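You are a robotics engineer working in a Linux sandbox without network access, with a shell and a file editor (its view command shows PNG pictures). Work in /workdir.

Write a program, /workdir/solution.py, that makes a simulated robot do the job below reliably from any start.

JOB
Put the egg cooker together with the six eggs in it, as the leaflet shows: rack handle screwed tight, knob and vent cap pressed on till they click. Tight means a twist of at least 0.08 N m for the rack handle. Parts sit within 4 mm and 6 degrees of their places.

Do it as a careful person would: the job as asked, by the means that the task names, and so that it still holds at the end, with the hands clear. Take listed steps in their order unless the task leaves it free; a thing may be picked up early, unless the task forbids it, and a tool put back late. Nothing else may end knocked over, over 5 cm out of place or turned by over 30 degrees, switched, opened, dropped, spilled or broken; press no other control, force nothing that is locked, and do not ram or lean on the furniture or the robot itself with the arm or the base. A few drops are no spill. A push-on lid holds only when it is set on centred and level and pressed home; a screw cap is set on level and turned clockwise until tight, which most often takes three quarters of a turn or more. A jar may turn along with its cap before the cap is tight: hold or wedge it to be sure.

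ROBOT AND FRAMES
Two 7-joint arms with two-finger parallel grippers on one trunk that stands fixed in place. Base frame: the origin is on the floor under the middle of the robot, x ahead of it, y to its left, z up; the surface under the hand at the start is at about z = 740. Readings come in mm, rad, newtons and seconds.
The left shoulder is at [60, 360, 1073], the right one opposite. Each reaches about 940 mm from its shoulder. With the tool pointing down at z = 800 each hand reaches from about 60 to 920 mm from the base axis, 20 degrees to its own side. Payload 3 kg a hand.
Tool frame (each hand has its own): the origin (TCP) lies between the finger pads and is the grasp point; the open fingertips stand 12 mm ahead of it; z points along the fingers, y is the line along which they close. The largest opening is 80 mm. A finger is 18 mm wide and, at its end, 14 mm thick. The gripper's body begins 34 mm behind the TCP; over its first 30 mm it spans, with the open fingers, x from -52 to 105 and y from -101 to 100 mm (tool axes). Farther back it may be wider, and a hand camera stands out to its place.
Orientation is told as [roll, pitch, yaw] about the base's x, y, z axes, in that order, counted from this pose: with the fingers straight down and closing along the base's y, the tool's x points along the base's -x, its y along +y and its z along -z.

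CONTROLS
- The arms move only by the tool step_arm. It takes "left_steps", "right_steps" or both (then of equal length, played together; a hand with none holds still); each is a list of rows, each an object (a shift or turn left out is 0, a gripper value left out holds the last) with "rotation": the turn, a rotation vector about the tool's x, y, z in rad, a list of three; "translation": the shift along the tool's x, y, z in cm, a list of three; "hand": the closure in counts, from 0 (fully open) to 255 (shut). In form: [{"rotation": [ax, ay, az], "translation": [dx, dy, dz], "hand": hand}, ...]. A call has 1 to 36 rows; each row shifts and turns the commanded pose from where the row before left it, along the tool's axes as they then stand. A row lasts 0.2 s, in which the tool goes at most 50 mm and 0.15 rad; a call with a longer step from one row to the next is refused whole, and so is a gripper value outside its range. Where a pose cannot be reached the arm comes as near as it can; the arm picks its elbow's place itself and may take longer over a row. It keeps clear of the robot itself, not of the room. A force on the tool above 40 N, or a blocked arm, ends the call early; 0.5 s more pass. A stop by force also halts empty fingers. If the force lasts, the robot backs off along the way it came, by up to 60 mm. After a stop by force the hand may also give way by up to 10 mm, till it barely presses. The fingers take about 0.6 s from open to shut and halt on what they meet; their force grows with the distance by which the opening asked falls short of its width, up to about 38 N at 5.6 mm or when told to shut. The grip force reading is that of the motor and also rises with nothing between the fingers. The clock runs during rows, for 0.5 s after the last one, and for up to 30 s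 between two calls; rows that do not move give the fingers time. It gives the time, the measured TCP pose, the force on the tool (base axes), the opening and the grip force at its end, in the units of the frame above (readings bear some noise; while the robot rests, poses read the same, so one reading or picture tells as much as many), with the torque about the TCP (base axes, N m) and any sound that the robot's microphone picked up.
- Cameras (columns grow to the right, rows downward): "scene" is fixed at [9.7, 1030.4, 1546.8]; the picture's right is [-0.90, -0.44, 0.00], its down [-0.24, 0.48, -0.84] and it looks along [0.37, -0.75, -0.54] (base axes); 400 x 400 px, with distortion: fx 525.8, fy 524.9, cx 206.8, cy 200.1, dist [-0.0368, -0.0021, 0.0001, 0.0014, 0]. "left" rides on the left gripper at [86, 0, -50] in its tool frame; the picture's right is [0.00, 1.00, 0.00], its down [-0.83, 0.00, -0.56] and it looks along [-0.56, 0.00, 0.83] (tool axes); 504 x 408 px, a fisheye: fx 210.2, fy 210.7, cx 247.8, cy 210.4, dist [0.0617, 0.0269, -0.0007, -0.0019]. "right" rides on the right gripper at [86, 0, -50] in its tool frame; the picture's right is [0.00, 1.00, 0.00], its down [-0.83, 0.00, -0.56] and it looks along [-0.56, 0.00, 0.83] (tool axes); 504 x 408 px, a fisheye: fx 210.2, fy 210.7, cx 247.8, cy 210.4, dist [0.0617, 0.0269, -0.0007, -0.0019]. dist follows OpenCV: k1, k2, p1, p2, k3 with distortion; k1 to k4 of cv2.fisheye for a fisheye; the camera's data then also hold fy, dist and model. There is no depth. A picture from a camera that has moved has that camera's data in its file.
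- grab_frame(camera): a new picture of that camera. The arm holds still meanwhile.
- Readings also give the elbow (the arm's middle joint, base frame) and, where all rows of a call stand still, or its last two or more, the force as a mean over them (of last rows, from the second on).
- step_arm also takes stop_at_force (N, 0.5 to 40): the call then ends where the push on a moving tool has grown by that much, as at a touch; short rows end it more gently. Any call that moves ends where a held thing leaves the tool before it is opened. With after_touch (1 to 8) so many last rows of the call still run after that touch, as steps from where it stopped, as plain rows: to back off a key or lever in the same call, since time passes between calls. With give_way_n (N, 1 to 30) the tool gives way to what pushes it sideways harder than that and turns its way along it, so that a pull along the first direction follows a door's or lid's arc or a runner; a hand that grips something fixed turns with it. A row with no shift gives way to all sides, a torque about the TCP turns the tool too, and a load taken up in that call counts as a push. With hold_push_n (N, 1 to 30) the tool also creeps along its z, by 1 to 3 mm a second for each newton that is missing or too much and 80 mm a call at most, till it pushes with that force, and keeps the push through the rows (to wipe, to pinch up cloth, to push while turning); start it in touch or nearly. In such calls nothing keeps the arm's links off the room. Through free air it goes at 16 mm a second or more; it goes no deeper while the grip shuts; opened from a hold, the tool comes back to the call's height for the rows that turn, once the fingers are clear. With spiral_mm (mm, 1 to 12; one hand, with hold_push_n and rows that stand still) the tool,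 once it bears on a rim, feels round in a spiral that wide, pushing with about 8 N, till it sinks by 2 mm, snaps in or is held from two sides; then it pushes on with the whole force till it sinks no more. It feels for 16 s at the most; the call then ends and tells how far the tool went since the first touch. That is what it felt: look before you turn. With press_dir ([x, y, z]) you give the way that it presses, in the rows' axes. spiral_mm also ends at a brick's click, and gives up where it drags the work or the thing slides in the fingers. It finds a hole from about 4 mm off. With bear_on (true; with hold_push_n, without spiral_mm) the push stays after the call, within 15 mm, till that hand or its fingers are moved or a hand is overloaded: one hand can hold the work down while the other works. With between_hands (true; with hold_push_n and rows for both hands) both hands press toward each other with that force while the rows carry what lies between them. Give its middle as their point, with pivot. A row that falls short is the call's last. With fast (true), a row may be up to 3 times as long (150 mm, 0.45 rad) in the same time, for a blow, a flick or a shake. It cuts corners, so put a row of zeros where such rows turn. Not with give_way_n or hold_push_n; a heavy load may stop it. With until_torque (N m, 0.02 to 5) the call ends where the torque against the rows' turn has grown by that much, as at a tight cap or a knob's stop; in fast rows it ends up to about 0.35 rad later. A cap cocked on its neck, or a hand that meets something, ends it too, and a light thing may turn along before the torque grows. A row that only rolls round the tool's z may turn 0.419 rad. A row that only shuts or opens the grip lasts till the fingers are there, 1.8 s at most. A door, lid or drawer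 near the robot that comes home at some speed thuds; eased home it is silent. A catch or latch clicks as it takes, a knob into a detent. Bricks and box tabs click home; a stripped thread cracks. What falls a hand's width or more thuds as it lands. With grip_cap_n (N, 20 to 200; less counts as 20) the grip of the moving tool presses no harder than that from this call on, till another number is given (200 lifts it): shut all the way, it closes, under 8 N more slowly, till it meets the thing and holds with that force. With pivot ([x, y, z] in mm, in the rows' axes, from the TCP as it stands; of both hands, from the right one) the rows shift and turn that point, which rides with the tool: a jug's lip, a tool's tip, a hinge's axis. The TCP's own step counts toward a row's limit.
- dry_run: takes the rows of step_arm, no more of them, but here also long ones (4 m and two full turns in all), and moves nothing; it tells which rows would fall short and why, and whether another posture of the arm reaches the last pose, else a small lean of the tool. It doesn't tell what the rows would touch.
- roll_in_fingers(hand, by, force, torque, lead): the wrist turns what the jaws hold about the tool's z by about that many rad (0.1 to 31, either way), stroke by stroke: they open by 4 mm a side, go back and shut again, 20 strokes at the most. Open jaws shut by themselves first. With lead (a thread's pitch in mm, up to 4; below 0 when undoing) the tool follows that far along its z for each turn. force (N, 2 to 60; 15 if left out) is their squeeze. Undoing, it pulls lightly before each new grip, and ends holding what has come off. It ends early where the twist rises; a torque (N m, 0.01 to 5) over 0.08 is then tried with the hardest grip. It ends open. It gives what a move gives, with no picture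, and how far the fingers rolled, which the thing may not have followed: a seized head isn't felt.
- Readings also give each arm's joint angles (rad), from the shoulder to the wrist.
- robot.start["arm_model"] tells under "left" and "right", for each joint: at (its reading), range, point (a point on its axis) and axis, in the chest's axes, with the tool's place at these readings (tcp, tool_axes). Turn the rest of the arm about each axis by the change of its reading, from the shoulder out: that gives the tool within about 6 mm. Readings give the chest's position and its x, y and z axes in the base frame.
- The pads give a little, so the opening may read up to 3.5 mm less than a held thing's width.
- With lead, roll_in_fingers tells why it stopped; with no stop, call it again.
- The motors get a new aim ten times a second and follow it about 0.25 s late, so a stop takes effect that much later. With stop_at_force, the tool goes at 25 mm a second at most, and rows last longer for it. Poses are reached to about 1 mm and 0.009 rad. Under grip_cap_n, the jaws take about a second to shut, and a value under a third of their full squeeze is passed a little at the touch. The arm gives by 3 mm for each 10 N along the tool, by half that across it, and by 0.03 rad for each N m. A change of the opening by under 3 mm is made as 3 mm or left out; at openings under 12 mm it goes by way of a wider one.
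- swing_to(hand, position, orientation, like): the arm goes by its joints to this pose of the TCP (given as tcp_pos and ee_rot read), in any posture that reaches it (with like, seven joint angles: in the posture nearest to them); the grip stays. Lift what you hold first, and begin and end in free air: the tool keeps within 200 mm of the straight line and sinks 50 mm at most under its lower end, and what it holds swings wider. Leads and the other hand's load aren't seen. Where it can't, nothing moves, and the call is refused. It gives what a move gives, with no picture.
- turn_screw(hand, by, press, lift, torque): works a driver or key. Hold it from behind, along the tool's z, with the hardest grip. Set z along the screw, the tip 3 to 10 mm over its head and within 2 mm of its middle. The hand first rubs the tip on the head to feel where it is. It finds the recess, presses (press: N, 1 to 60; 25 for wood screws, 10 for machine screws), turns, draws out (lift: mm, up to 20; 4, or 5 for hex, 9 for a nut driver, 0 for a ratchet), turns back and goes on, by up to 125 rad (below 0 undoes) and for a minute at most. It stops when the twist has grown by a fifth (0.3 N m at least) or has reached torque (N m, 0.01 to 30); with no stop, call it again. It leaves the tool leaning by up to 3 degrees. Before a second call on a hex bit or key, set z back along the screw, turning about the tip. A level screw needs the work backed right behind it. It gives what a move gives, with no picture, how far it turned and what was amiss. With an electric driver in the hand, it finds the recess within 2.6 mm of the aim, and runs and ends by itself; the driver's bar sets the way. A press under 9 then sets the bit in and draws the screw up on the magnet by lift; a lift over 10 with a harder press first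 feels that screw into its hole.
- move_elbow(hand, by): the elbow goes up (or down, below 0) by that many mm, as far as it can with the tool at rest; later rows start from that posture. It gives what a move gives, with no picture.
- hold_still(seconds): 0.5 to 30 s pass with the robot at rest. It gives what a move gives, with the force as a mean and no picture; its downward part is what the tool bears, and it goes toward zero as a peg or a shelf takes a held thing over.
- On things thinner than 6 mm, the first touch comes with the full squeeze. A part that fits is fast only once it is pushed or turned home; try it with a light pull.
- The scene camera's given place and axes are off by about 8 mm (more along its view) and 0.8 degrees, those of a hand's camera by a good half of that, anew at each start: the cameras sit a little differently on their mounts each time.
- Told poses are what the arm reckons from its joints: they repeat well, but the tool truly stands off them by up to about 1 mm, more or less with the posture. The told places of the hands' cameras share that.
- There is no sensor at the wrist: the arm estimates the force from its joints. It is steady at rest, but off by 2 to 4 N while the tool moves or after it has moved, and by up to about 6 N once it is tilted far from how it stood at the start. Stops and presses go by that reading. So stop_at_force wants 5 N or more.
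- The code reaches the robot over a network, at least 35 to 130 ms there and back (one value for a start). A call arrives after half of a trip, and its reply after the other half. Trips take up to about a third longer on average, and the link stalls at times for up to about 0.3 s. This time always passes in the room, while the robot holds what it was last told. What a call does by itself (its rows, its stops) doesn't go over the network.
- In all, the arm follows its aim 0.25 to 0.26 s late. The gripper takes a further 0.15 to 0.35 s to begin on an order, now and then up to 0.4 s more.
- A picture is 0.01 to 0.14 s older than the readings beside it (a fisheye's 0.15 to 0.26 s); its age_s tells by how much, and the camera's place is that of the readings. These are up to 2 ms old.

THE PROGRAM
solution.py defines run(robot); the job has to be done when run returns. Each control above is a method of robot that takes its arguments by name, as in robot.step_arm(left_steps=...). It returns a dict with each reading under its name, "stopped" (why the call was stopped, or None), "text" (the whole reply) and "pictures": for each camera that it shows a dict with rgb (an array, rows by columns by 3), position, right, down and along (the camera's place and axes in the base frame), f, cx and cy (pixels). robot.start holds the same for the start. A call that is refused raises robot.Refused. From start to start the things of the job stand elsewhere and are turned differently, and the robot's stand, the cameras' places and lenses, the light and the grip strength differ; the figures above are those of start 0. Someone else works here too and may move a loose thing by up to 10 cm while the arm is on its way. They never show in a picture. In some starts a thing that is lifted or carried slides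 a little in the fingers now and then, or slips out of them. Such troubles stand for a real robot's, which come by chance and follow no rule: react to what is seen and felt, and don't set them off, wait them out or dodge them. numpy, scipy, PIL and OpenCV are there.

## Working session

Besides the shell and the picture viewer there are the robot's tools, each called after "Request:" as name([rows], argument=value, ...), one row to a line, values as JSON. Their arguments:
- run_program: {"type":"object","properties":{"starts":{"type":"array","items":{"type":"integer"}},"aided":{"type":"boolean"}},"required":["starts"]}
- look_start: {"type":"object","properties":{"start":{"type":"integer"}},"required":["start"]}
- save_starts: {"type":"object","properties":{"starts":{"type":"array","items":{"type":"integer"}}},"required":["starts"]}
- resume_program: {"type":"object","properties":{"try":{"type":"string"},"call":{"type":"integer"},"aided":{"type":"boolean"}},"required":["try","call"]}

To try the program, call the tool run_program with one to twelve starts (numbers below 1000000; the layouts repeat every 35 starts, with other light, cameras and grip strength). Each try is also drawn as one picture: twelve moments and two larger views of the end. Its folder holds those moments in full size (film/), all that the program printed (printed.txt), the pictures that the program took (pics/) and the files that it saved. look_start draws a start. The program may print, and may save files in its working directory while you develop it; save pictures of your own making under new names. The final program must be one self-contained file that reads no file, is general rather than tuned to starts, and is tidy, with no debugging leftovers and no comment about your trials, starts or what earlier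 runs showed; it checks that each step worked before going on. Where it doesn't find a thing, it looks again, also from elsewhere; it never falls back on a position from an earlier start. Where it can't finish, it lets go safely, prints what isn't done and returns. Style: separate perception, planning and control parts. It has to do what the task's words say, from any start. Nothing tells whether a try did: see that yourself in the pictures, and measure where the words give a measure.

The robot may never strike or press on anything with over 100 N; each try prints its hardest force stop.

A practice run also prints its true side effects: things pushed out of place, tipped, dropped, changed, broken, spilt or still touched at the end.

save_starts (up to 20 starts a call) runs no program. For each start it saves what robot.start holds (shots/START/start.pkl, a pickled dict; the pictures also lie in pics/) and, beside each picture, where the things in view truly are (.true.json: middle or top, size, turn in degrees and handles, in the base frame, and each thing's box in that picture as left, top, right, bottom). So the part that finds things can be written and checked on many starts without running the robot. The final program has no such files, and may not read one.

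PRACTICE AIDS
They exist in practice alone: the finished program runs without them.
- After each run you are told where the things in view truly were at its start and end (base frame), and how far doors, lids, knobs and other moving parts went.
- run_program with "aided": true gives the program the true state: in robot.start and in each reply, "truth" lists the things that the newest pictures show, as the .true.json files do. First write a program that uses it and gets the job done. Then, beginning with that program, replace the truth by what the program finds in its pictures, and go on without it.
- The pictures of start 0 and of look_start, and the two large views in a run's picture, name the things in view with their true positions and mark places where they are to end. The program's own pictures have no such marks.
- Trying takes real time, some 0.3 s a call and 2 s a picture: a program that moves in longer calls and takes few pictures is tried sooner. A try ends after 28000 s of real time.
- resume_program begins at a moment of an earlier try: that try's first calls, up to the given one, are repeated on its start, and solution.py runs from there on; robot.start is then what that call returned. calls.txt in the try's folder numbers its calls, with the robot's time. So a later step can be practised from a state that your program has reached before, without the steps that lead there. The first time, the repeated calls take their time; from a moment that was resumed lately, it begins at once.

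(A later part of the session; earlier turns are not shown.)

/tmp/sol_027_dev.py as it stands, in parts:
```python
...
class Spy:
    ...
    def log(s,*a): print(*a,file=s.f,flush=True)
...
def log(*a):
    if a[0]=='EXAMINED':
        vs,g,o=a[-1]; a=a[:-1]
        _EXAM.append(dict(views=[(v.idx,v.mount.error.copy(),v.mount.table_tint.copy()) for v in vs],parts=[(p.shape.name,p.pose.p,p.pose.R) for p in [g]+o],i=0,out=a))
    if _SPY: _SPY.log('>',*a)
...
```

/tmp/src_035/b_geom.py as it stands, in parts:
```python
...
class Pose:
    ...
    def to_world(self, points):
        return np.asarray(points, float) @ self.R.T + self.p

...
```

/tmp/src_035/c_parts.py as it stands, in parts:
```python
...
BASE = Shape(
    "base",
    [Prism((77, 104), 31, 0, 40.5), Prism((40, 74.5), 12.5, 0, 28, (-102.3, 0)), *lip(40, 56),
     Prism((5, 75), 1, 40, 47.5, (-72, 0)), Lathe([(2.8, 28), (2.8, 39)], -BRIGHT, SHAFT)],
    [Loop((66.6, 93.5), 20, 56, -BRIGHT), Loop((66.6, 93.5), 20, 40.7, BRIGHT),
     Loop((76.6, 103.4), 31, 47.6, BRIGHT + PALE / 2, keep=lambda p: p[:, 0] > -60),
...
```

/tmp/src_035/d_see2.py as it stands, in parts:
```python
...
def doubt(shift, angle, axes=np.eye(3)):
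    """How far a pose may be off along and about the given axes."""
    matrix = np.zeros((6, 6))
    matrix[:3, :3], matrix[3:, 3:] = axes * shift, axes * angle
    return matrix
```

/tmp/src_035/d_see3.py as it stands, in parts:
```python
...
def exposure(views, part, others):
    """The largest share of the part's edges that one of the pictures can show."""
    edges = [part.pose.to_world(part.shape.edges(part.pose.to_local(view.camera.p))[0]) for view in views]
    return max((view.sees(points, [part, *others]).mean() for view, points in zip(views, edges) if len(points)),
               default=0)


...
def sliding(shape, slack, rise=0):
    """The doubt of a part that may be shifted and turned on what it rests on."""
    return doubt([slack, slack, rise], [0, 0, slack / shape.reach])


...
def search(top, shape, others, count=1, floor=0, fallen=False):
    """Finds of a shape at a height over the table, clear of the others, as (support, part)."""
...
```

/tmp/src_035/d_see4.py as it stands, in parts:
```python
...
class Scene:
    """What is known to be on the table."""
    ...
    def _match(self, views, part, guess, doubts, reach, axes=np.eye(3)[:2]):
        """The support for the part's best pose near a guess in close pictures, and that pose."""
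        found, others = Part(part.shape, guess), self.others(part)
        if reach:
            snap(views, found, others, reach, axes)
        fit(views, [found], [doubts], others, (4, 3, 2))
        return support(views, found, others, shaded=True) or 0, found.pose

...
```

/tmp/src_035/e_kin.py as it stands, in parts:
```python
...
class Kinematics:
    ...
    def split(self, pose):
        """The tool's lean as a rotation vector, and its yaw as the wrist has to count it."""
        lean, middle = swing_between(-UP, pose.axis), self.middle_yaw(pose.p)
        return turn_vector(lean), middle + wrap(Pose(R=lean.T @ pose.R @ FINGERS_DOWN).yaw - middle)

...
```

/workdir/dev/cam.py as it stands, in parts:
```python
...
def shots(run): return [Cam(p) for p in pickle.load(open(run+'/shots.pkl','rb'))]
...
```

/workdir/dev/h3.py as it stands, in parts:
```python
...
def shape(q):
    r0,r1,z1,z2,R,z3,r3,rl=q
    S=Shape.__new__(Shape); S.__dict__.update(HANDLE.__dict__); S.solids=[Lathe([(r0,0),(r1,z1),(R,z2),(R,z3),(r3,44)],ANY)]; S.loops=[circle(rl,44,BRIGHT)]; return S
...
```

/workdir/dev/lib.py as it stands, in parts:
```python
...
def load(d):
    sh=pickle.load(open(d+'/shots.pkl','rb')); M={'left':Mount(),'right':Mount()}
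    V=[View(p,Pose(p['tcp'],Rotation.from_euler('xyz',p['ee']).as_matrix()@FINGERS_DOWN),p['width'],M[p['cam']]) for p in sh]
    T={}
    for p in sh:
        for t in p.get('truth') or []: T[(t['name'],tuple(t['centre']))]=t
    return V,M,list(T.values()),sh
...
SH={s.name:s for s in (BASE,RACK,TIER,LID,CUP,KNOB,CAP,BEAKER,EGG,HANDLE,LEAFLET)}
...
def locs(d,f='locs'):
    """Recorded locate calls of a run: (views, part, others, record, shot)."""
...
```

```bash
cd /workdir; cat > /tmp/st.py <<'E'
import re,numpy as np,collections
D=collections.defaultdict(list)
for f in ('/tmp/p1a.txt','/tmp/p1b.txt'):
    for l in open(f):
        m=re.match(r'(\S+) (\d+) (\S+) \[(.*?)\] true \[(.*?)\] drop \[(.*?)\]',l); s,t,d=[np.array(x.split(),float) for x in m.groups()[3:]]
        if 8<np.linalg.norm(t)<25: continue
        D[m.group(3)].append((s[0],s[3]-s[0],*t))
for k,v in D.items():
    v=np.array(v); print(k,len(v),'still min/med',v[:,0].min(),np.median(v[:,0]),'drop-still max',np.sort(v[:,1])[-3:].round(2),'true mean',v[:,2:].mean(0).round(2),'sd',v[:,2:].std(0).round(2))
E
python3 /tmp/st.py; cat > /tmp/aim.py <<'E'
import glob,re,pickle,numpy as np
np.set_printoptions(precision=1,suppress=True)
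N={'upper tier':('upper tier','egg cooker base'),'lid':('cooker lid','upper tier'),'rack':('egg rack','egg cooker base')}
R={k:[] for k in N}
for d in sorted(glob.glob('runs/039_*')):
    S=pickle.load(open(d+'/shots.pkl','rb'))
    for l in open(d+'/log.txt'):
        m=re.match(r'>   AIM (\d+) (upper tier|lid|rack) \[(.*?)\] \[(.*?)\]',l)
        if m:
            T={t['name']:np.array(t['centre']) for t in S[int(m.group(1))]['truth']}; a,b=N[m.group(2)]
            if a in T and b in T:
                p,c=[np.array(x.split(),float) for x in m.groups()[2:]]
                e=(p-T[a])[:2]; f=(c-T[b])[:2]-([32.5,0] if 'base' in b else 0)
                if abs(f).max()<10: R[m.group(2)].append([*e,*f,*(f-e),S[int(m.group(1))]['ee'][2]*57.3])
for k,v in R.items():
    v=np.array(v); print(k); print(v); print('mean',v.mean(0),'sd',v.std(0))
E
python3 /tmp/aim.py; grep -n "self.middle" src/b_geom.py
```

```text
knob 12 still min/med 0.38 0.92 drop-still max [-0.4  -0.16 -0.04] true mean [-21.01 -25.28  41.97] sd [61.75 41.68 12.69]
beaker 12 still min/med 0.5 0.55 drop-still max [-0.17 -0.16 -0.13] true mean [-0.02 -0.12  0.12] sd [0.81 0.53 0.31]
rack 11 still min/med 0.55 0.58 drop-still max [-0.38 -0.38 -0.35] true mean [-0.13 -0.01 -0.25] sd [0.44 0.37 0.66]
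handle 11 still min/med 0.59 0.64 drop-still max [-0.09  0.    0.  ] true mean [-0.06 -0.25 -0.11] sd [0.76 0.43 0.54]
egg 67 still min/med 0.53 0.81 drop-still max [-0.06  0.    0.19] true mean [-0.18  0.03 -0.45] sd [1.05 0.4  0.83]
tier 11 still min/med 0.6 0.65 drop-still max [-0.41 -0.32 -0.32] true mean [-0.14  0.12 -0.32] sd [0.5  0.3  0.77]
cup 44 still min/med 0.46 0.63 drop-still max [-0.34 -0.34 -0.32] true mean [-0.4  -0.07  0.24] sd [1.13 0.46 0.57]
lid 12 still min/med 0.35 0.46 drop-still max [-0.21 -0.19 -0.15] true mean [ 0.55 -0.1  -0.4 ] sd [0.24 0.2  0.62]
cap 11 still min/med 0.53 0.84 drop-still max [-0.57 -0.57 -0.46] true mean [ 2.83 -0.68 62.53] sd [15.44  0.94  3.11]
upper tier
[[  0.2   0.3   1.    0.2   0.8  -0.1  -0.2]
 [  0.3  -0.    0.8  -0.7   0.5  -0.6 -29.5]
 [ -0.4  -0.2   0.4   0.7   0.8   1.    0.9]
 [  0.1  -0.5   0.5   2.4   0.4   2.9   3.7]
 [ -0.1  -0.5   0.4  -0.5   0.5  -0.1   0.3]
 [  0.    1.3  -0.3   1.3  -0.3   0.  -90.2]
 [  0.    1.   -0.6  -0.5  -0.6  -1.5 -88.8]
 [ -1.1   0.7  -1.2  -0.9  -0.1  -1.6 -30. ]
 [ -0.6  -0.1  -1.2  -1.9  -0.6  -1.8  57.2]
 [ -0.7   1.3   0.    1.7   0.8   0.4 -88.7]
 [  1.    0.4   1.8  -0.2   0.9  -0.6 -29.5]]
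mean [ -0.1   0.3   0.2   0.1   0.3  -0.2 -26.8] sd [ 0.5  0.6  0.9  1.2  0.6  1.3 44.6]
lid
[[  0.8   0.1   0.8   0.2   0.    0.1   0.5]
 [  0.8   0.7   0.2   0.5  -0.5  -0.2   0.6]
 [ -0.1   0.6   0.6   0.5   0.7  -0.    1.4]
 [  0.1   0.3   0.1  -0.3   0.1  -0.6   3.5]
 [  0.8   0.6   0.9  -0.1   0.1  -0.6  30.2]
 [  1.   -0.1  -0.   -0.6  -1.   -0.4  -0.5]
 [ -0.    0.4  -2.7  -0.3  -2.6  -0.7   1.3]
 [  0.6   0.2  -3.4  -0.6  -4.   -0.8   1.5]
 [  0.2   0.1  -0.4  -0.3  -0.7  -0.4 -30.5]
 [ -0.5  -0.1   4.2  -0.6   4.7  -0.5  -3.4]
 [  0.1  -0.8   0.4  -0.6   0.4   0.2 -58.7]
 [  0.6   0.7   0.3  -0.4  -0.4  -1.1  -0.2]]
mean [ 0.4  0.2  0.1 -0.2 -0.3 -0.4 -4.5] sd [ 0.4  0.4  1.8  0.4  2.   0.4 20.6]
rack
[[  1.9   0.1   0.7   0.6  -1.2   0.5 -89.5]
 [  0.8   0.6   0.1   0.7  -0.7   0.1  60.3]
 [ -0.2   0.4  -0.    0.2   0.2  -0.1   0.8]
 [ -0.5  -0.   -0.3   2.    0.3   2.  -26.2]
 [  0.5   0.7   0.6   0.2   0.   -0.5 120. ]
 [ -0.1   0.2   0.4   0.2   0.5   0.    0.3]
 [  0.    0.8   0.1   0.3   0.1  -0.4  30.4]
 [ -0.8   0.4  -1.   -0.6  -0.2  -0.9 -29.8]
 [ -0.9  -0.7  -0.8  -1.6   0.1  -0.9  26.7]
 [ -0.1   0.6   0.5   0.9   0.6   0.3 -28.3]
 [  0.5   0.    0.2   0.3  -0.3   0.3  60.2]]
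mean [ 0.1  0.3  0.   0.3 -0.1  0.  11.4] sd [ 0.8  0.4  0.5  0.8  0.5  0.8 54.2]
252:        self.middle = UP * self.height / 2
254:        self.reach = np.linalg.norm(self.skin - self.middle, axis=1).max()
266:        return Pose(-R @ self.middle - UP * ((self.skin - self.middle) @ R[2]).min(), R)
272:        pose = pose.turned(swing_between(pose.axis, axis), pose.to_world(self.middle))
324:        result = np.linalg.norm(points - self.middle, axis=-1) - self.shape.reach
```

```bash
cd /workdir; cat > dev/p2.py <<'E'
exec(open('/workdir/dev/lib.py').read())
import re
TN={'base':'egg cooker base','rack':'egg rack','upper tier':'upper tier','lid':'cooker lid'}
for d in sys.argv[1:]:
    aim={}
    for l in open(d+'/log.txt'):
        m=re.match(r'>   AIM (\d+) (.*?) \[(.*?)\] \[',l)
        if m: aim[int(m.group(1))]=(m.group(2),np.array(m.group(3).split(),float))
    for vs,p,o,rec,sh in locs(d):
        i=rec['views'][0][0]
        if len(vs)!=1 or i not in aim: continue
        name,mid=aim.pop(i); T={t['name']:np.array(t['centre']) for t in sh['truth']}
        if TN[p.shape.name] not in T: continue
        t=T[TN[p.shape.name]]+(p.pose.R@[32.5,0,0] if p.shape is BASE else 0)
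        near=min(T.values(),key=lambda c:np.linalg.norm(c-mid)); e=mid-near if np.linalg.norm(near-mid)<4 else np.zeros(3)
        sc=Scene(); sc.parts=o+[p]; out=[]
        for reach,sd in ((0,1.5),(5,1.5)):
            s,pose=sc._match(vs,p,p.pose,sliding(p.shape,sd,0.5),reach); out+=[round(s,2),*(pose.to_world(p.shape.middle)-t-e)[:2].round(1)]
        print(d[5:],i,name.split()[-1],p.shape.name.split()[-1],round(exposure(vs,p,o),2),*(p.middle-t-e)[:2].round(1),*out,flush=True)
E
export OMP_NUM_THREADS=1; (python3 dev/p2.py runs/039_start123 runs/039_start162 runs/039_start63 runs/039_start60 runs/039_start99 runs/039_start134 > /tmp/p2a.txt &  python3 dev/p2.py runs/039_start167 runs/039_start33 runs/039_start161 runs/039_start144 runs/039_start116 runs/039_start136 > /tmp/p2b.txt; wait); cat /tmp/p2?.txt | grep -E " (lid tier|tier base) " | sort -k3,3 | column -t; python3 - <<'E'
import numpy as np,collections
D=collections.defaultdict(list)
for f in ('/tmp/p2a.txt','/tmp/p2b.txt'):
    for l in open(f):
        w=l.split(); v=np.array(w[4:],float)
        if abs(v[1:3]).max()<30: D[w[2]].append(v)
for k,v in D.items():
    v=np.array(v); n=lambda a:np.linalg.norm(v[:,a:a+2],axis=1)
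    print(k,len(v),'expo',v[:,0].min(),np.median(v[:,0]),'score',v[:,6].min(),np.median(v[:,6]),*['%s rms %.2f max %.1f'%(t,np.sqrt((n(a)**2).mean()),n(a).max()) for t,a in (('prior',1),('nosnap',4),('snap',7))])
E
grep -n "def sliding" -A8 src/d_see*.py;  grep -n "def exposure" -A10 src/d_see*.py
```

```text
knob 12 expo 0.33 0.42 score 0.42 0.5449999999999999 prior rms 0.88 max 1.4 nosnap rms 1.34 max 2.5 snap rms 1.36 max 2.5
beaker 12 expo 0.39 0.47 score 0.6 0.68 prior rms 1.78 max 3.4 nosnap rms 0.91 max 1.4 snap rms 0.91 max 1.4
rack 11 expo 0.08 0.21 score 0.0 0.82 prior rms 0.80 max 1.4 nosnap rms 1.54 max 4.5 snap rms 1.54 max 4.6
handle 11 expo 0.14 0.33 score 0.57 0.65 prior rms 1.03 max 2.0 nosnap rms 0.74 max 1.4 snap rms 0.74 max 1.4
egg 70 expo 0.19 0.355 score 0.27 0.57 prior rms 1.22 max 3.7 nosnap rms 1.18 max 3.7 snap rms 1.28 max 3.7
tier 11 expo 0.0 0.13 score 0.0 0.8 prior rms 1.08 max 2.1 nosnap rms 1.08 max 2.1 snap rms 1.10 max 2.1
cup 44 expo 0.26 0.46499999999999997 score 0.35 0.6799999999999999 prior rms 1.19 max 2.5 nosnap rms 1.31 max 2.8 snap rms 1.33 max 2.9
lid 12 expo 0.0 0.07500000000000001 score 0.0 0.2 prior rms 1.17 max 3.2 nosnap rms 1.41 max 3.9 snap rms 3.23 max 5.3
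cap 11 expo 0.59 0.65 score 0.37 0.56 prior rms 0.77 max 1.4 nosnap rms 1.10 max 1.6 snap rms 1.10 max 1.6
src/d_see3.py:214:def sliding(shape, slack, rise=0):
src/d_see3.py-215-    """The doubt of a part that may be shifted and turned on what it rests on."""
src/d_see3.py-216-    return doubt([slack, slack, rise], [0, 0, slack / shape.reach])
src/d_see3.py-217-
src/d_see3.py-218-
src/d_see3.py-219-def on_table(shape, slack):
src/d_see3.py-220-    """The doubt of a part on the table; an egg may stand a little higher, in its tray."""
src/d_see3.py-221-    return sliding(shape, slack, 2.5 if shape is EGG else 0)
src/d_see3.py-222-
src/d_see3.py:43:def exposure(views, part, others):
src/d_see3.py-44-    """The largest share of the part's edges that one of the pictures can show."""
src/d_see3.py-45-    edges = [part.pose.to_world(part.shape.edges(part.pose.to_local(view.camera.p))[0]) for view in views]
src/d_see3.py-46-    return max((view.sees(points, [part, *others]).mean() for view, points in zip(views, edges) if len(points)),
src/d_see3.py-47-               default=0)
src/d_see3.py-48-
src/d_see3.py-49-
src/d_see3.py-50-def support(views, part, others, shaded=False):
src/d_see3.py-51-    """How well edges and colours bear out that the part is at its pose, from 0 to 1; None if it is hidden."""
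src/d_see3.py-52-    edges = edge_support(views, part, others)
src/d_see3.py-53-    if edges is None:
bash: column: command not found
```

```bash
cd /workdir; cat > dev/p3.py <<'E'
exec(open('/workdir/dev/lib.py').read())
import re,collections
D=collections.defaultdict(list)
for d in sys.argv[1:]:
    try: R=pickle.load(open(d+'/locs.pkl','rb'))
    except Exception: continue
    L=[(n,l) for n,l in enumerate(open(d+'/log.txt')) if l.startswith('>   locate ')]
    if len(L)!=len(R): print('mismatch',d); continue
    for r,(n,l) in zip(R,L):
        if len(r['a'])==2 and r['a'][1]==6 and np.allclose(r['a'][0],doubt(2,0.05)):
            m=re.match(r'>   locate (.*?) ([\d.-]+) \[(.*?)\] \[(.*?)\]',l); s=float(m.group(2)); sh,an=[np.array(x.split(),float) for x in m.groups()[2:]]
            name=m.group(1); S=SH[name]
            if s>=(0.28 if S.reach>35 else 0.42):
                a=np.linalg.norm(an[:2] if not S.symmetry else an); D[name].append((np.linalg.norm(sh),a))
                if np.linalg.norm(sh)>3.7 or a>5.8: print(d[5:],n,len(r['views']),l.strip()[4:])
for k,v in D.items(): v=np.array(v); print(k,len(v),np.percentile(v,[50,95,99],axis=0).T.round(1).tolist())
E
OMP_NUM_THREADS=1 python3 dev/p3.py runs/029_* runs/030_* runs/034_* runs/039_*; cat /tmp/p2?.txt | grep -E " (rack base|tier base|lid tier) " | sort -k3,3 | cut -c5-; grep -n "is False\|is True\|is None" src/[d-h]*.py | cut -c1-170
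```

```text
029_start111 355 2 locate egg 0.67 [1.6 0.2 1.1] [-5.6 -3.1 -0.1]
029_start127 448 2 locate egg 0.78 [-0.4 -1.   1.2] [-2.8 -5.2  0.5]
029_start146 469 2 locate poaching cup 0.58 [ 0.1 -0.7 -0.7] [-5.4  3.8 -0. ]
029_start147 481 2 locate poaching cup 0.62 [-0.8 -0.8 -0. ] [-4.1  4.4  0. ]
029_start148 462 2 locate poaching cup 0.57 [-0.3 -0.6 -0.6] [-3.8  4.4 -0.6]
029_start149 483 2 locate water beaker 0.6 [ 1.1 -2.8  2.7] [-1.9  1.3 -0.2]
029_start149 485 2 locate poaching cup 0.57 [-0.5 -0.4 -0.1] [-4.8  4.3 -1.3]
029_start149 539 2 locate water beaker 0.42 [2.  2.7 2.4] [ 4.2 -2.3 -0. ]
029_start150 445 2 locate poaching cup 0.6 [ 0.  -0.6 -0.3] [-4.5  3.8 -0.7]
029_start151 450 2 locate poaching cup 0.56 [-0.5  0.3 -0.6] [-4.1  4.5 -0. ]
029_start152 85 2 locate water beaker 0.61 [2.6 1.2 3.2] [ 0.  -0.3 -0.2]
029_start152 322 2 locate water beaker 0.59 [3.5 1.1 2.1] [0.  0.3 0.2]
029_start162 848 2 locate water beaker 0.5 [-0.8 -4.   1.3] [-1.9  1.7  0. ]
030_start154 560 2 locate poaching cup 0.55 [ 0.6 -0.4  0.4] [-5.1  4.9 -0.4]
030_start156 542 2 locate water beaker 0.5 [-2.3 -3.4  0.7] [-2.6  4.6  0. ]
030_start157 326 2 locate water beaker 0.62 [0.6 1.5 3.4] [-0.   0.7 -0.1]
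030_start157 330 2 locate egg 0.83 [0.4 1.4 3.6] [-5.3 -2.2  0.7]
030_start158 344 2 locate egg 0.74 [-2.2  1.1  2.9] [-1.   1.1  0. ]
030_start158 345 2 locate egg 0.69 [-1.2  1.1  4.1] [-3.8 -0.4  0.1]
030_start158 346 2 locate egg 0.74 [-2.3  2.2  3.8] [-2.8 -3.5 -0.5]
030_start158 347 2 locate egg 0.76 [-1.3  2.5  4.9] [-5.4 -1.9 -0.1]
030_start158 349 2 locate egg 0.7 [-0.9  0.4  4.5] [ 0.7 -3.  -0.6]
030_start158 465 2 locate poaching cup 0.59 [-1.4 -0.6  1.4] [-5.   4.2 -1.3]
030_start159 551 2 locate water beaker 0.51 [-4.1  0.1  1.9] [0.8 4.2 0. ]
030_start175 84 2 locate water beaker 0.68 [3.  0.4 2.8] [ 0.6 -1.9 -1.7]
030_start175 465 2 locate water beaker 0.62 [-0.8 -1.6  4. ] [-2.5  3.3 -2. ]
030_start175 467 2 locate poaching cup 0.58 [-0.7 -0.2  1.4] [-5.   4.1 -3.1]
030_start184 496 2 locate poaching cup 0.54 [-0.2 -0.9 -0.7] [-4.9  4.6 -0.3]
034_start131 363 2 locate egg 0.75 [-1.1  2.2  3.3] [-3.7  0.2  0.4]
034_start24 481 2 locate water beaker 0.52 [ 2.9 -1.6  3.4] [-1.9  1.1  0.1]
034_start24 484 2 locate poaching cup 0.54 [-1.5 -1.1  0.1] [-6.   3.3 -0.7]
034_start26 417 2 locate egg 0.81 [-0.   0.9  3.7] [-2.6 -1.1 -0.7]
034_start26 418 2 locate egg 0.81 [-0.6  1.7  3.4] [-0.3  1.1  0. ]
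034_start26 419 2 locate egg 0.83 [-0.2  1.7  3.7] [-2.9 -1.2 -0.1]
034_start26 420 2 locate egg 0.77 [-1.   0.4  3.6] [ 1.1 -4.  -0. ]
034_start28 505 2 locate poaching cup 0.56 [-1.2 -1.4 -1.6] [-4.5  4.  -0. ]
034_start33 500 2 locate poaching cup 0.56 [-1.2 -2.  -0.2] [-5.4  4.  -1.3]
034_start33 531 2 locate poaching cup 0.59 [-1.  -1.9 -0.7] [-5.4  3.9 -0.4]
034_start61 516 2 locate poaching cup 0.56 [-0.6  0.6 -0.6] [-3.8  4.7  0.3]
034_start62 413 2 locate egg 0.78 [ 0.2 -0.7  4. ] [-1.8 -3.3  0.1]
034_start62 414 2 locate egg 0.78 [ 1.  -0.5  3.6] [ 0.8 -1.5 -0.2]
034_start62 528 2 locate poaching cup 0.58 [-1.3 -0.1 -0.4] [-4.5  4.8 -0.4]
034_start68 475 2 locate poaching cup 0.56 [ 0.  -0.4 -1.3] [-5.2  3.3 -0. ]
034_start97 440 2 locate egg 0.92 [ 0.9  2.6 -3.9] [2.2 0.7 0.1]
034_start97 442 2 locate egg 0.82 [ 1.4  1.9 -3.4] [ 0.4  0.4 -0. ]
034_start97 444 2 locate egg 0.92 [-0.1  3.1 -2.7] [-0.7  2.4  0.1]
034_start97 445 2 locate egg 0.96 [-0.6  2.4 -3. ] [-0.5 -0.6 -0. ]
034_start97 565 2 locate poaching cup 0.6 [-0.5 -0.4 -0.9] [-4.4  4.3  0.3]
039_start116 364 2 locate egg 0.92 [ 0.2 -1.8 -3.5] [ 0.5 -0.  -0. ]
039_start116 365 2 locate egg 0.84 [ 2.1 -0.1 -3.2] [-0.   0.3 -0. ]
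039_start116 366 2 locate egg 0.85 [ 1.6 -1.6 -3.1] [-2.5 -0.2  0. ]
039_start116 368 2 locate egg 0.91 [-1.4 -1.5 -3.1] [ 0.   0.2 -0. ]
039_start116 494 2 locate poaching cup 0.58 [-1.2 -1.   2.3] [-4.8  4.  -0.2]
039_start123 144 2 locate rack 0.66 [ -1.2   1.8 -14.5] [-14.6  -0.2  -4.5]
039_start144 482 2 locate poaching cup 0.61 [-0.3 -0.9  0.8] [-4.3  3.9  0.6]
039_start162 845 2 locate water beaker 0.58 [ 0.9 -3.2  3.5] [-2.4  1.8 -0.8]
039_start162 849 2 locate poaching cup 0.71 [-2.3 -2.4  3.2] [-3.9  0.9 -2.4]
039_start33 627 2 locate poaching cup 0.55 [-1.7 -2.3  0.1] [-4.6  4.1  1.4]
039_start60 396 2 locate egg 0.85 [-0.5  3.5  1.5] [ 0.8 -1.8  0.3]
039_start60 397 2 locate egg 0.79 [-0.6  3.9  0.5] [-1.5 -2.6  0. ]
039_start60 519 2 locate poaching cup 0.57 [ 0.  -0.8 -0.3] [-4.   4.4 -0.3]
039_start63 676 2 locate water beaker 0.57 [-0.6 -3.4  2. ] [-2.4  2.7 -0.1]
039_start63 679 2 locate poaching cup 0.6 [-2.  -1.3 -0.1] [-4.5  3.7  0.3]
039_start99 528 2 locate water beaker 0.47 [-2.9 -2.4 -1.2] [-2.8  3.4 -0. ]
water beaker 198 [[1.9, 4.1, 4.5], [1.3, 3.9, 4.9]]
rack handle 47 [[0.8, 1.8, 2.3], [0.8, 1.4, 2.2]]
egg 294 [[2.1, 3.8, 4.6], [2.0, 5.0, 5.7]]
poaching cup 208 [[1.4, 2.8, 3.2], [2.9, 6.2, 6.7]]
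rack 1 [[14.7, 14.7, 14.7], [15.3, 15.3, 15.3]]
start116 82 lid tier 0.08 0.0 0.1 0.1 -1.2 0.3 0.17 3.3 -0.2
start134 76 lid tier 0.08 -0.5 -0.2 0.3 -0.5 0.2 0.17 4.0 -0.6
start136 73 lid tier 0.08 0.7 -0.0 0.44 0.2 -0.5 0.15 -4.4 -3.0
start144 73 lid tier 0.07 -0.1 -0.9 0.61 0.1 -1.0 0.63 0.1 -0.6
start161 85 lid tier 0.0 0.1 -0.6 0 0.1 -0.6 0 0.1 -0.6
start162 156 lid tier 0.08 -0.9 -0.1 0.58 -1.0 -0.5 0.57 -1.0 -0.4
start167 108 lid tier 0.07 -0.7 0.3 0.12 -0.4 0.3 0.35 -2.7 -0.7
start167 109 lid tier 0.07 -3.2 -0.5 0.31 -3.9 -0.6 0.38 -4.0 -0.8
start33 120 lid tier 0.04 -0.7 -0.4 0.21 -1.4 -0.6 0.21 -1.5 -1.9
start60 82 lid tier 0.08 0.0 -0.5 0.1 0.3 -0.1 0.66 4.7 -0.5
start63 129 lid tier 0.0 0.4 0.2 0 0.4 0.2 0 0.4 0.2
start99 76 lid tier 0.08 -0.4 -1.1 0.49 -0.4 -0.8 0.19 2.6 -2.8
start116 31 rack base 0.12 -1.2 0.5 0.02 -0.5 0.7 0.02 -0.3 0.7
start123 25 rack base 0.18 -19.7 181.6 0.01 -20.6 182.0 0.02 -20.4 176.6
start123 26 rack base 0.18 -18.7 189.6 0.01 -18.5 189.8 0.01 -18.3 188.5
start134 25 rack base 0.19 -0.7 -0.8 0.91 -0.7 -0.2 0.91 -0.7 -0.2
start136 22 rack base 0.2 0.8 -0.3 0.88 0.2 -0.7 0.88 0.2 -0.7
start144 19 rack base 0.26 0.1 0.5 0.74 0.4 -0.2 0.73 0.3 -0.1
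start161 31 rack base 0.08 0.0 -0.6 0.0 0.1 -4.5 0.0 0.1 -4.6
start162 85 rack base 0.21 0.4 0.8 0.82 0.5 -0.1 0.82 0.5 -0.1
start167 31 rack base 0.26 -0.0 -0.2 0.87 0.1 -0.9 0.87 0.1 -1.0
start33 31 rack base 0.29 -1.3 -0.4 0.71 -1.1 -0.1 0.7 -0.2 -0.8
start60 27 rack base 0.21 0.1 0.0 0.82 0.1 0.8 0.82 0.1 0.8
start63 34 rack base 0.26 0.1 0.1 0.77 0.6 -0.5 0.77 0.6 -0.5
start99 25 rack base 0.19 -0.2 -0.3 0.87 -0.3 0.2 0.87 -0.3 0.2
start116 65 tier base 0.14 0.7 -0.1 0.78 0.8 -0.1 0.78 0.8 -0.1
start134 59 tier base 0.12 0.7 -0.1 0.91 0.5 -1.0 0.91 0.5 -1.0
start136 56 tier base 0.14 1.1 -0.2 0.82 0.8 0.3 0.82 0.8 0.3
start144 56 tier base 0.13 -0.7 1.0 0.89 0.4 0.8 0.88 0.4 0.8
start161 68 tier base 0.14 1.0 -0.7 0.74 0.5 -0.1 0.74 0.5 -0.1
start162 139 tier base 0.0 -0.3 -0.1 0 -0.3 -0.1 0 -0.3 -0.1
start167 91 tier base 0.0 -0.6 -2.0 0 -0.6 -2.0 0 -0.6 -2.0
start33 78 tier base 0.14 0.1 -1.0 0.8 -0.1 -1.5 0.8 -0.1 -1.6
start60 65 tier base 0.07 -0.3 -0.4 0.87 -0.5 -0.2 0.87 -0.6 -0.1
start63 103 tier base 0.0 0.8 -0.4 0 0.8 -0.4 0 0.8 -0.4
start99 59 tier base 0.13 0.9 -0.5 0.85 0.9 -0.7 0.85 0.9 -0.7
src/d_see.py:67:        image = self.image if image is None else image
src/d_see3.py:53:    if edges is None:
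src/d_see4.py:151:            if above and self.locate(above, part, sliding(part.shape, 2), 6) is False:
src/d_see4.py:162:        if self.locate(views, top, sliding(top.shape, 3)) is False:
src/e_kin.py:89:            if joints is None or before is not None and np.abs(joints - before).max() > 0.8:
src/e_kin.py:99:        if seed is None:
src/f_plan.py:179:            usual = kinematics.bearing(stop.hand.p) if near is None else kinematics.split(near)[1]
src/f_plan.py:192:            if joints is None or kinematics.solve(stop.hand.raised(70), joints) is None or touches(joints, 0):
src/f_plan.py:224:                if best is None or bound + bonus > best.merit:
src/f_plan.py:227:                    if place and (best is None or bonus + first + second > best.merit):
src/f_plan2.py:77:        if move is None or move.clearance < self.ROOMY:
src/f_plan2.py:90:        return Planner(part, self.scene.others(part) if others is None else others, self.scene.clutter)
src/f_plan2.py:143:            """Whether it can with the mover at the pose, or gone if that is None."""
src/h_job.py:211:            seats = [seat for seat in seats if self.sits_right(views, seat) is False]
src/h_job.py:316:            if seat and self.locate_carrier(view, seat, 5) is False:
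src/h_job.py:327:            if place is None:
src/h_job.py:352:        if part.shape is EGG or self.scene.locate([view], part, sliding(part.shape, 3, 0.3)) is False:
src/h_job.py:472:        if move is None:
src/h_job.py:483:        if move.pick.grip is None:
src/h_job.py:535:                if unsure is None and not (isinstance(trouble, Shift) and setbacks.count(Shift) % 2):
src/h_job.py:536:                    unsure = self.arm.pose.p if trouble.place is None else trouble.place
```

```bash
cd /workdir; sed -n 53,103p runs/039_start162/log.txt | grep -v shot | cut -c1-200; cat > /tmp/sa.py <<'E'
import glob,re,numpy as np
for f in sorted(glob.glob('runs/0[23]*/log.txt')):
    if int(f[5:8])<26: continue
    L=open(f).read().split('\n'); plan=None
    for i,l in enumerate(L):
        if l.startswith('> plan'): plan=l if 'SHIFT' in l else None; tz=None
        if plan and "'stop_at_force': 5" in l and 'stop_at_force' not in L[i+1]:
            z=float(re.search(r't[\d.]+ \[.*?, .*?, (.*?)\]',l).group(1)); want=float(re.findall(r'array\(\[.*?,.*?,(.*?)\]',plan)[1])
            print(round(z-want,1),f[5:-8],' '.join(plan.split()[2:4]),'stopped' in l); plan=None
E
python3 /tmp/sa.py | sort -n | awk '{a[NR]=$0} END{print NR; for(i=1;i<=6;i++)print a[i]; print "..."; for(i=NR-14;i<=NR;i++)print a[i]}'
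```

```text
> plan poaching cup SHIFT right 16.3 [(9.0, array([788.,  39., 776.]), 20, 82), (4.5, array([622., 105., 776.]), 20, -8)]
#37 step r 13  t108.9 [788.8, 37.5, 796.4] [0.0, -19.9, 81.8] F [-1.8, 0.4, 3.6] w 66.7 g 0.2  
>   locate poaching cup 0.55 [0.5 1.1 0.6] [0. 0. 6.]
#39 step r 2  t110.0 [788.4, 40.1, 792.9] [0.1, -19.9, 81.8] F [-1.8, 0.1, 3.7] w 66.7 g 0.0  
#40 step r 5 {'stop_at_force': 8} t111.5 [788.9, 40.8, 777.3] [0.0, -20.0, 82.3] F [-1.0, 0.5, 1.9] w 66.7 g 0.1  
#41 step r 1 {'grip_cap_n': 20} t112.9 [788.9, 40.7, 777.1] [0.2, -20.4, 82.3] F [-1.5, 0.1, 2.3] w 56.2 g 17.6  
#42 step r 4  t114.2 [789.1, 40.2, 792.1] [0.2, -20.4, 82.3] F [-2.1, -1.2, 0.4] w 56.2 g 17.9  
#43 step r 22  t119.3 [622.0, 106.5, 794.8] [-0.2, -20.4, -8.0] F [-2.1, 0.8, 4.7] w 56.2 g 17.8  
>   held poaching cup [0.67 0.57 0.51] [-0.7  0.3 -0.6] [-1.7  1.   0.6]
>   AIM 14 poaching cup [624.94 106.3  775.12] None
#45 step r 3  t120.6 [623.7, 106.3, 792.1] [-1.3, -21.8, -7.8] F [-3.7, -6.2, 22.3] w 56.6 g 18.9  
#46 step r 16 {'stop_at_force': 5} t121.8 [623.6, 106.5, 792.1] [-1.5, -21.6, -7.6] F [-2.1, 0.1, 4.3] w 56.6 g 18.5 stopped in row 3 (right hand): touch 
#47 step r 16 {'stop_at_force': 5} t123.0 [622.9, 106.2, 792.1] [-1.6, -21.1, -7.6] F [-1.9, 0.2, 3.9] w 56.6 g 19.1 stopped in row 3 (right hand): touch 
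#48 step r 1  t124.1 [622.9, 106.2, 792.1] [-1.6, -21.1, -7.6] F [-1.6, 0.1, 3.2] w 61.6 g 0.0  
#49 step r 5  t125.7 [622.6, 106.1, 811.8] [-1.6, -21.1, -7.6] F [-2.4, -0.6, 1.2] w 61.6 g 0.1  
#50 step r 3  t126.8 [622.3, 106.0, 836.8] [-1.6, -21.1, -7.6] F [-2.1, -1.4, 0.4] w 61.6 g 0.0  
>   locate poaching cup 0.11 [ 8.4 -2.9  0.1] [-0.  -0.  -0.1]
#52 step r 22  t132.1 [398.9, -518.5, 1080.9] [-0.2, -0.3, 0.1] F [-2.5, -1.6, 0.1] w 61.6 g 0.0  
#53 step r 2  t133.0 [400.2, -520.5, 1080.0] [0.2, 0.4, 0.0] F [-2.4, -0.3, 0.9] w 61.6 g 0.1  
#54 step l 28  t139.2 [634.4, 105.3, 850.0] [-0.1, -17.2, 176.3] F [-0.8, 0.7, 1.1] w 80.0 g 0.2  
#56 step l 21  t144.1 [652.3, 35.3, 823.8] [0.1, -0.1, -69.3] F [-0.8, -0.4, 0.1] w 80.0 g 0.1  
#58 step l 15  t147.8 [607.1, 110.1, 824.0] [-0.2, 0.2, -12.3] F [-1.1, -0.5, 0.6] w 80.0 g 0.1  
#60 step l 13  t151.0 [612.1, 92.0, 823.2] [-0.1, -0.1, 45.8] F [-0.5, 0.9, 1.0] w 80.0 g 0.1  
> EXAMINED poaching cup 0.52 [626. 106. 756.] [628.5  99.1 762.7] 39
> plan upper tier SHIFT left 27.7 [(18.0, array([738., 213., 846.]), 0, -1), (18.0, array([715., 225., 846.]), 0, 89)]
#62 step l 14  t173.7 [737.8, 212.6, 880.3] [0.1, 0.1, -1.6] F [-1.3, 1.4, 0.3] w 26.9 g 0.1  
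>   locate upper tier 0.68 [ 0.5  1.  -0.7] [ 0.   0.  -0.1]
#64 step l 2  t174.7 [738.7, 213.6, 875.1] [0.1, 0.0, -1.6] F [-0.7, 1.6, -0.1] w 26.9 g 0.0  
#65 step l 7 {'stop_at_force': 8} t176.7 [738.6, 214.7, 845.3] [0.0, 0.1, -1.1] F [0.8, 0.7, 0.1] w 26.9 g 0.1  
#66 step l 1 {'grip_cap_n': 200} t178.0 [738.5, 214.7, 845.4] [0.0, 0.0, -1.1] F [-2.3, 0.9, 5.2] w 15.6 g 22.7  
#67 step l 4  t179.4 [738.7, 214.5, 860.1] [0.0, 0.1, -1.1] F [-0.7, 0.6, -2.8] w 15.6 g 23.6  
#68 step l 17  t183.5 [715.1, 225.4, 864.0] [0.1, 0.1, 88.5] F [-0.6, 0.1, 0.7] w 15.6 g 23.0  
>   held upper tier [0.68 0.58 0.52] [ 0.3 -1.5 -0.7] [-0.2 -0.3  0. ]
>   AIM 21 upper tier [716.55 225.08 817.53] None
#70 step l 3  t184.8 [715.0, 225.9, 857.2] [0.2, 0.7, 89.0] F [3.3, 0.3, 8.9] w 16.8 g 23.3  
#71 step l 13 {'stop_at_force': 5} t186.2 [714.6, 226.3, 857.0] [0.1, 0.6, 89.0] F [0.8, 0.2, 2.0] w 16.8 g 22.5 stopped in row 4 (left hand): touch 
#72 step l 13 {'stop_at_force': 5} t187.4 [713.6, 225.4, 858.4] [0.2, 0.3, 89.0] F [1.1, -0.1, 1.5] w 16.4 g 22.9 stopped in row 3 (left hand): touch 
#73 step l 1  t188.3 [713.5, 225.3, 856.7] [-0.5, 0.2, 89.0] F [0.6, -0.4, 0.3] w 21.4 g 0.7  
#74 step l 5  t189.9 [713.5, 225.2, 877.0] [-0.5, 0.1, 89.0] F [-0.8, 0.2, -1.0] w 21.4 g 0.0  
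#75 step l 3  t191.0 [713.4, 225.2, 901.8] [-0.5, 0.2, 89.0] F [-0.9, -1.3, -0.1] w 21.4 g 0.0  
>   locate upper tier 0.3 [0.5 1.3 0.4] [-0.  -0.  -0.7]
100
-3.1 034_start27 egg SHIFT True
-3.0 039_start167 egg SHIFT True
-2.3 034_start97 egg SHIFT True
-2.2 027_start113 poaching cup False
-1.9 029_start162 egg SHIFT True
-1.6 026_start121 rack handle True
...
1.4 026_start117 egg SHIFT True
1.4 027_start127 upper tier True
1.4 029_start149 poaching cup True
1.4 034_start61 egg SHIFT True
1.4 034_start62 rack handle True
1.4 034_start97 rack handle True
1.4 039_start167 egg SHIFT True
1.7 027_start127 poaching cup True
1.9 039_start167 rack handle True
2.1 027_start124 egg SHIFT True
2.7 039_start63 egg SHIFT True
8.5 029_start153 rack handle True
9.5 026_start123 egg SHIFT True
12.4 039_start162 upper tier True
16.1 039_start162 poaching cup True
```

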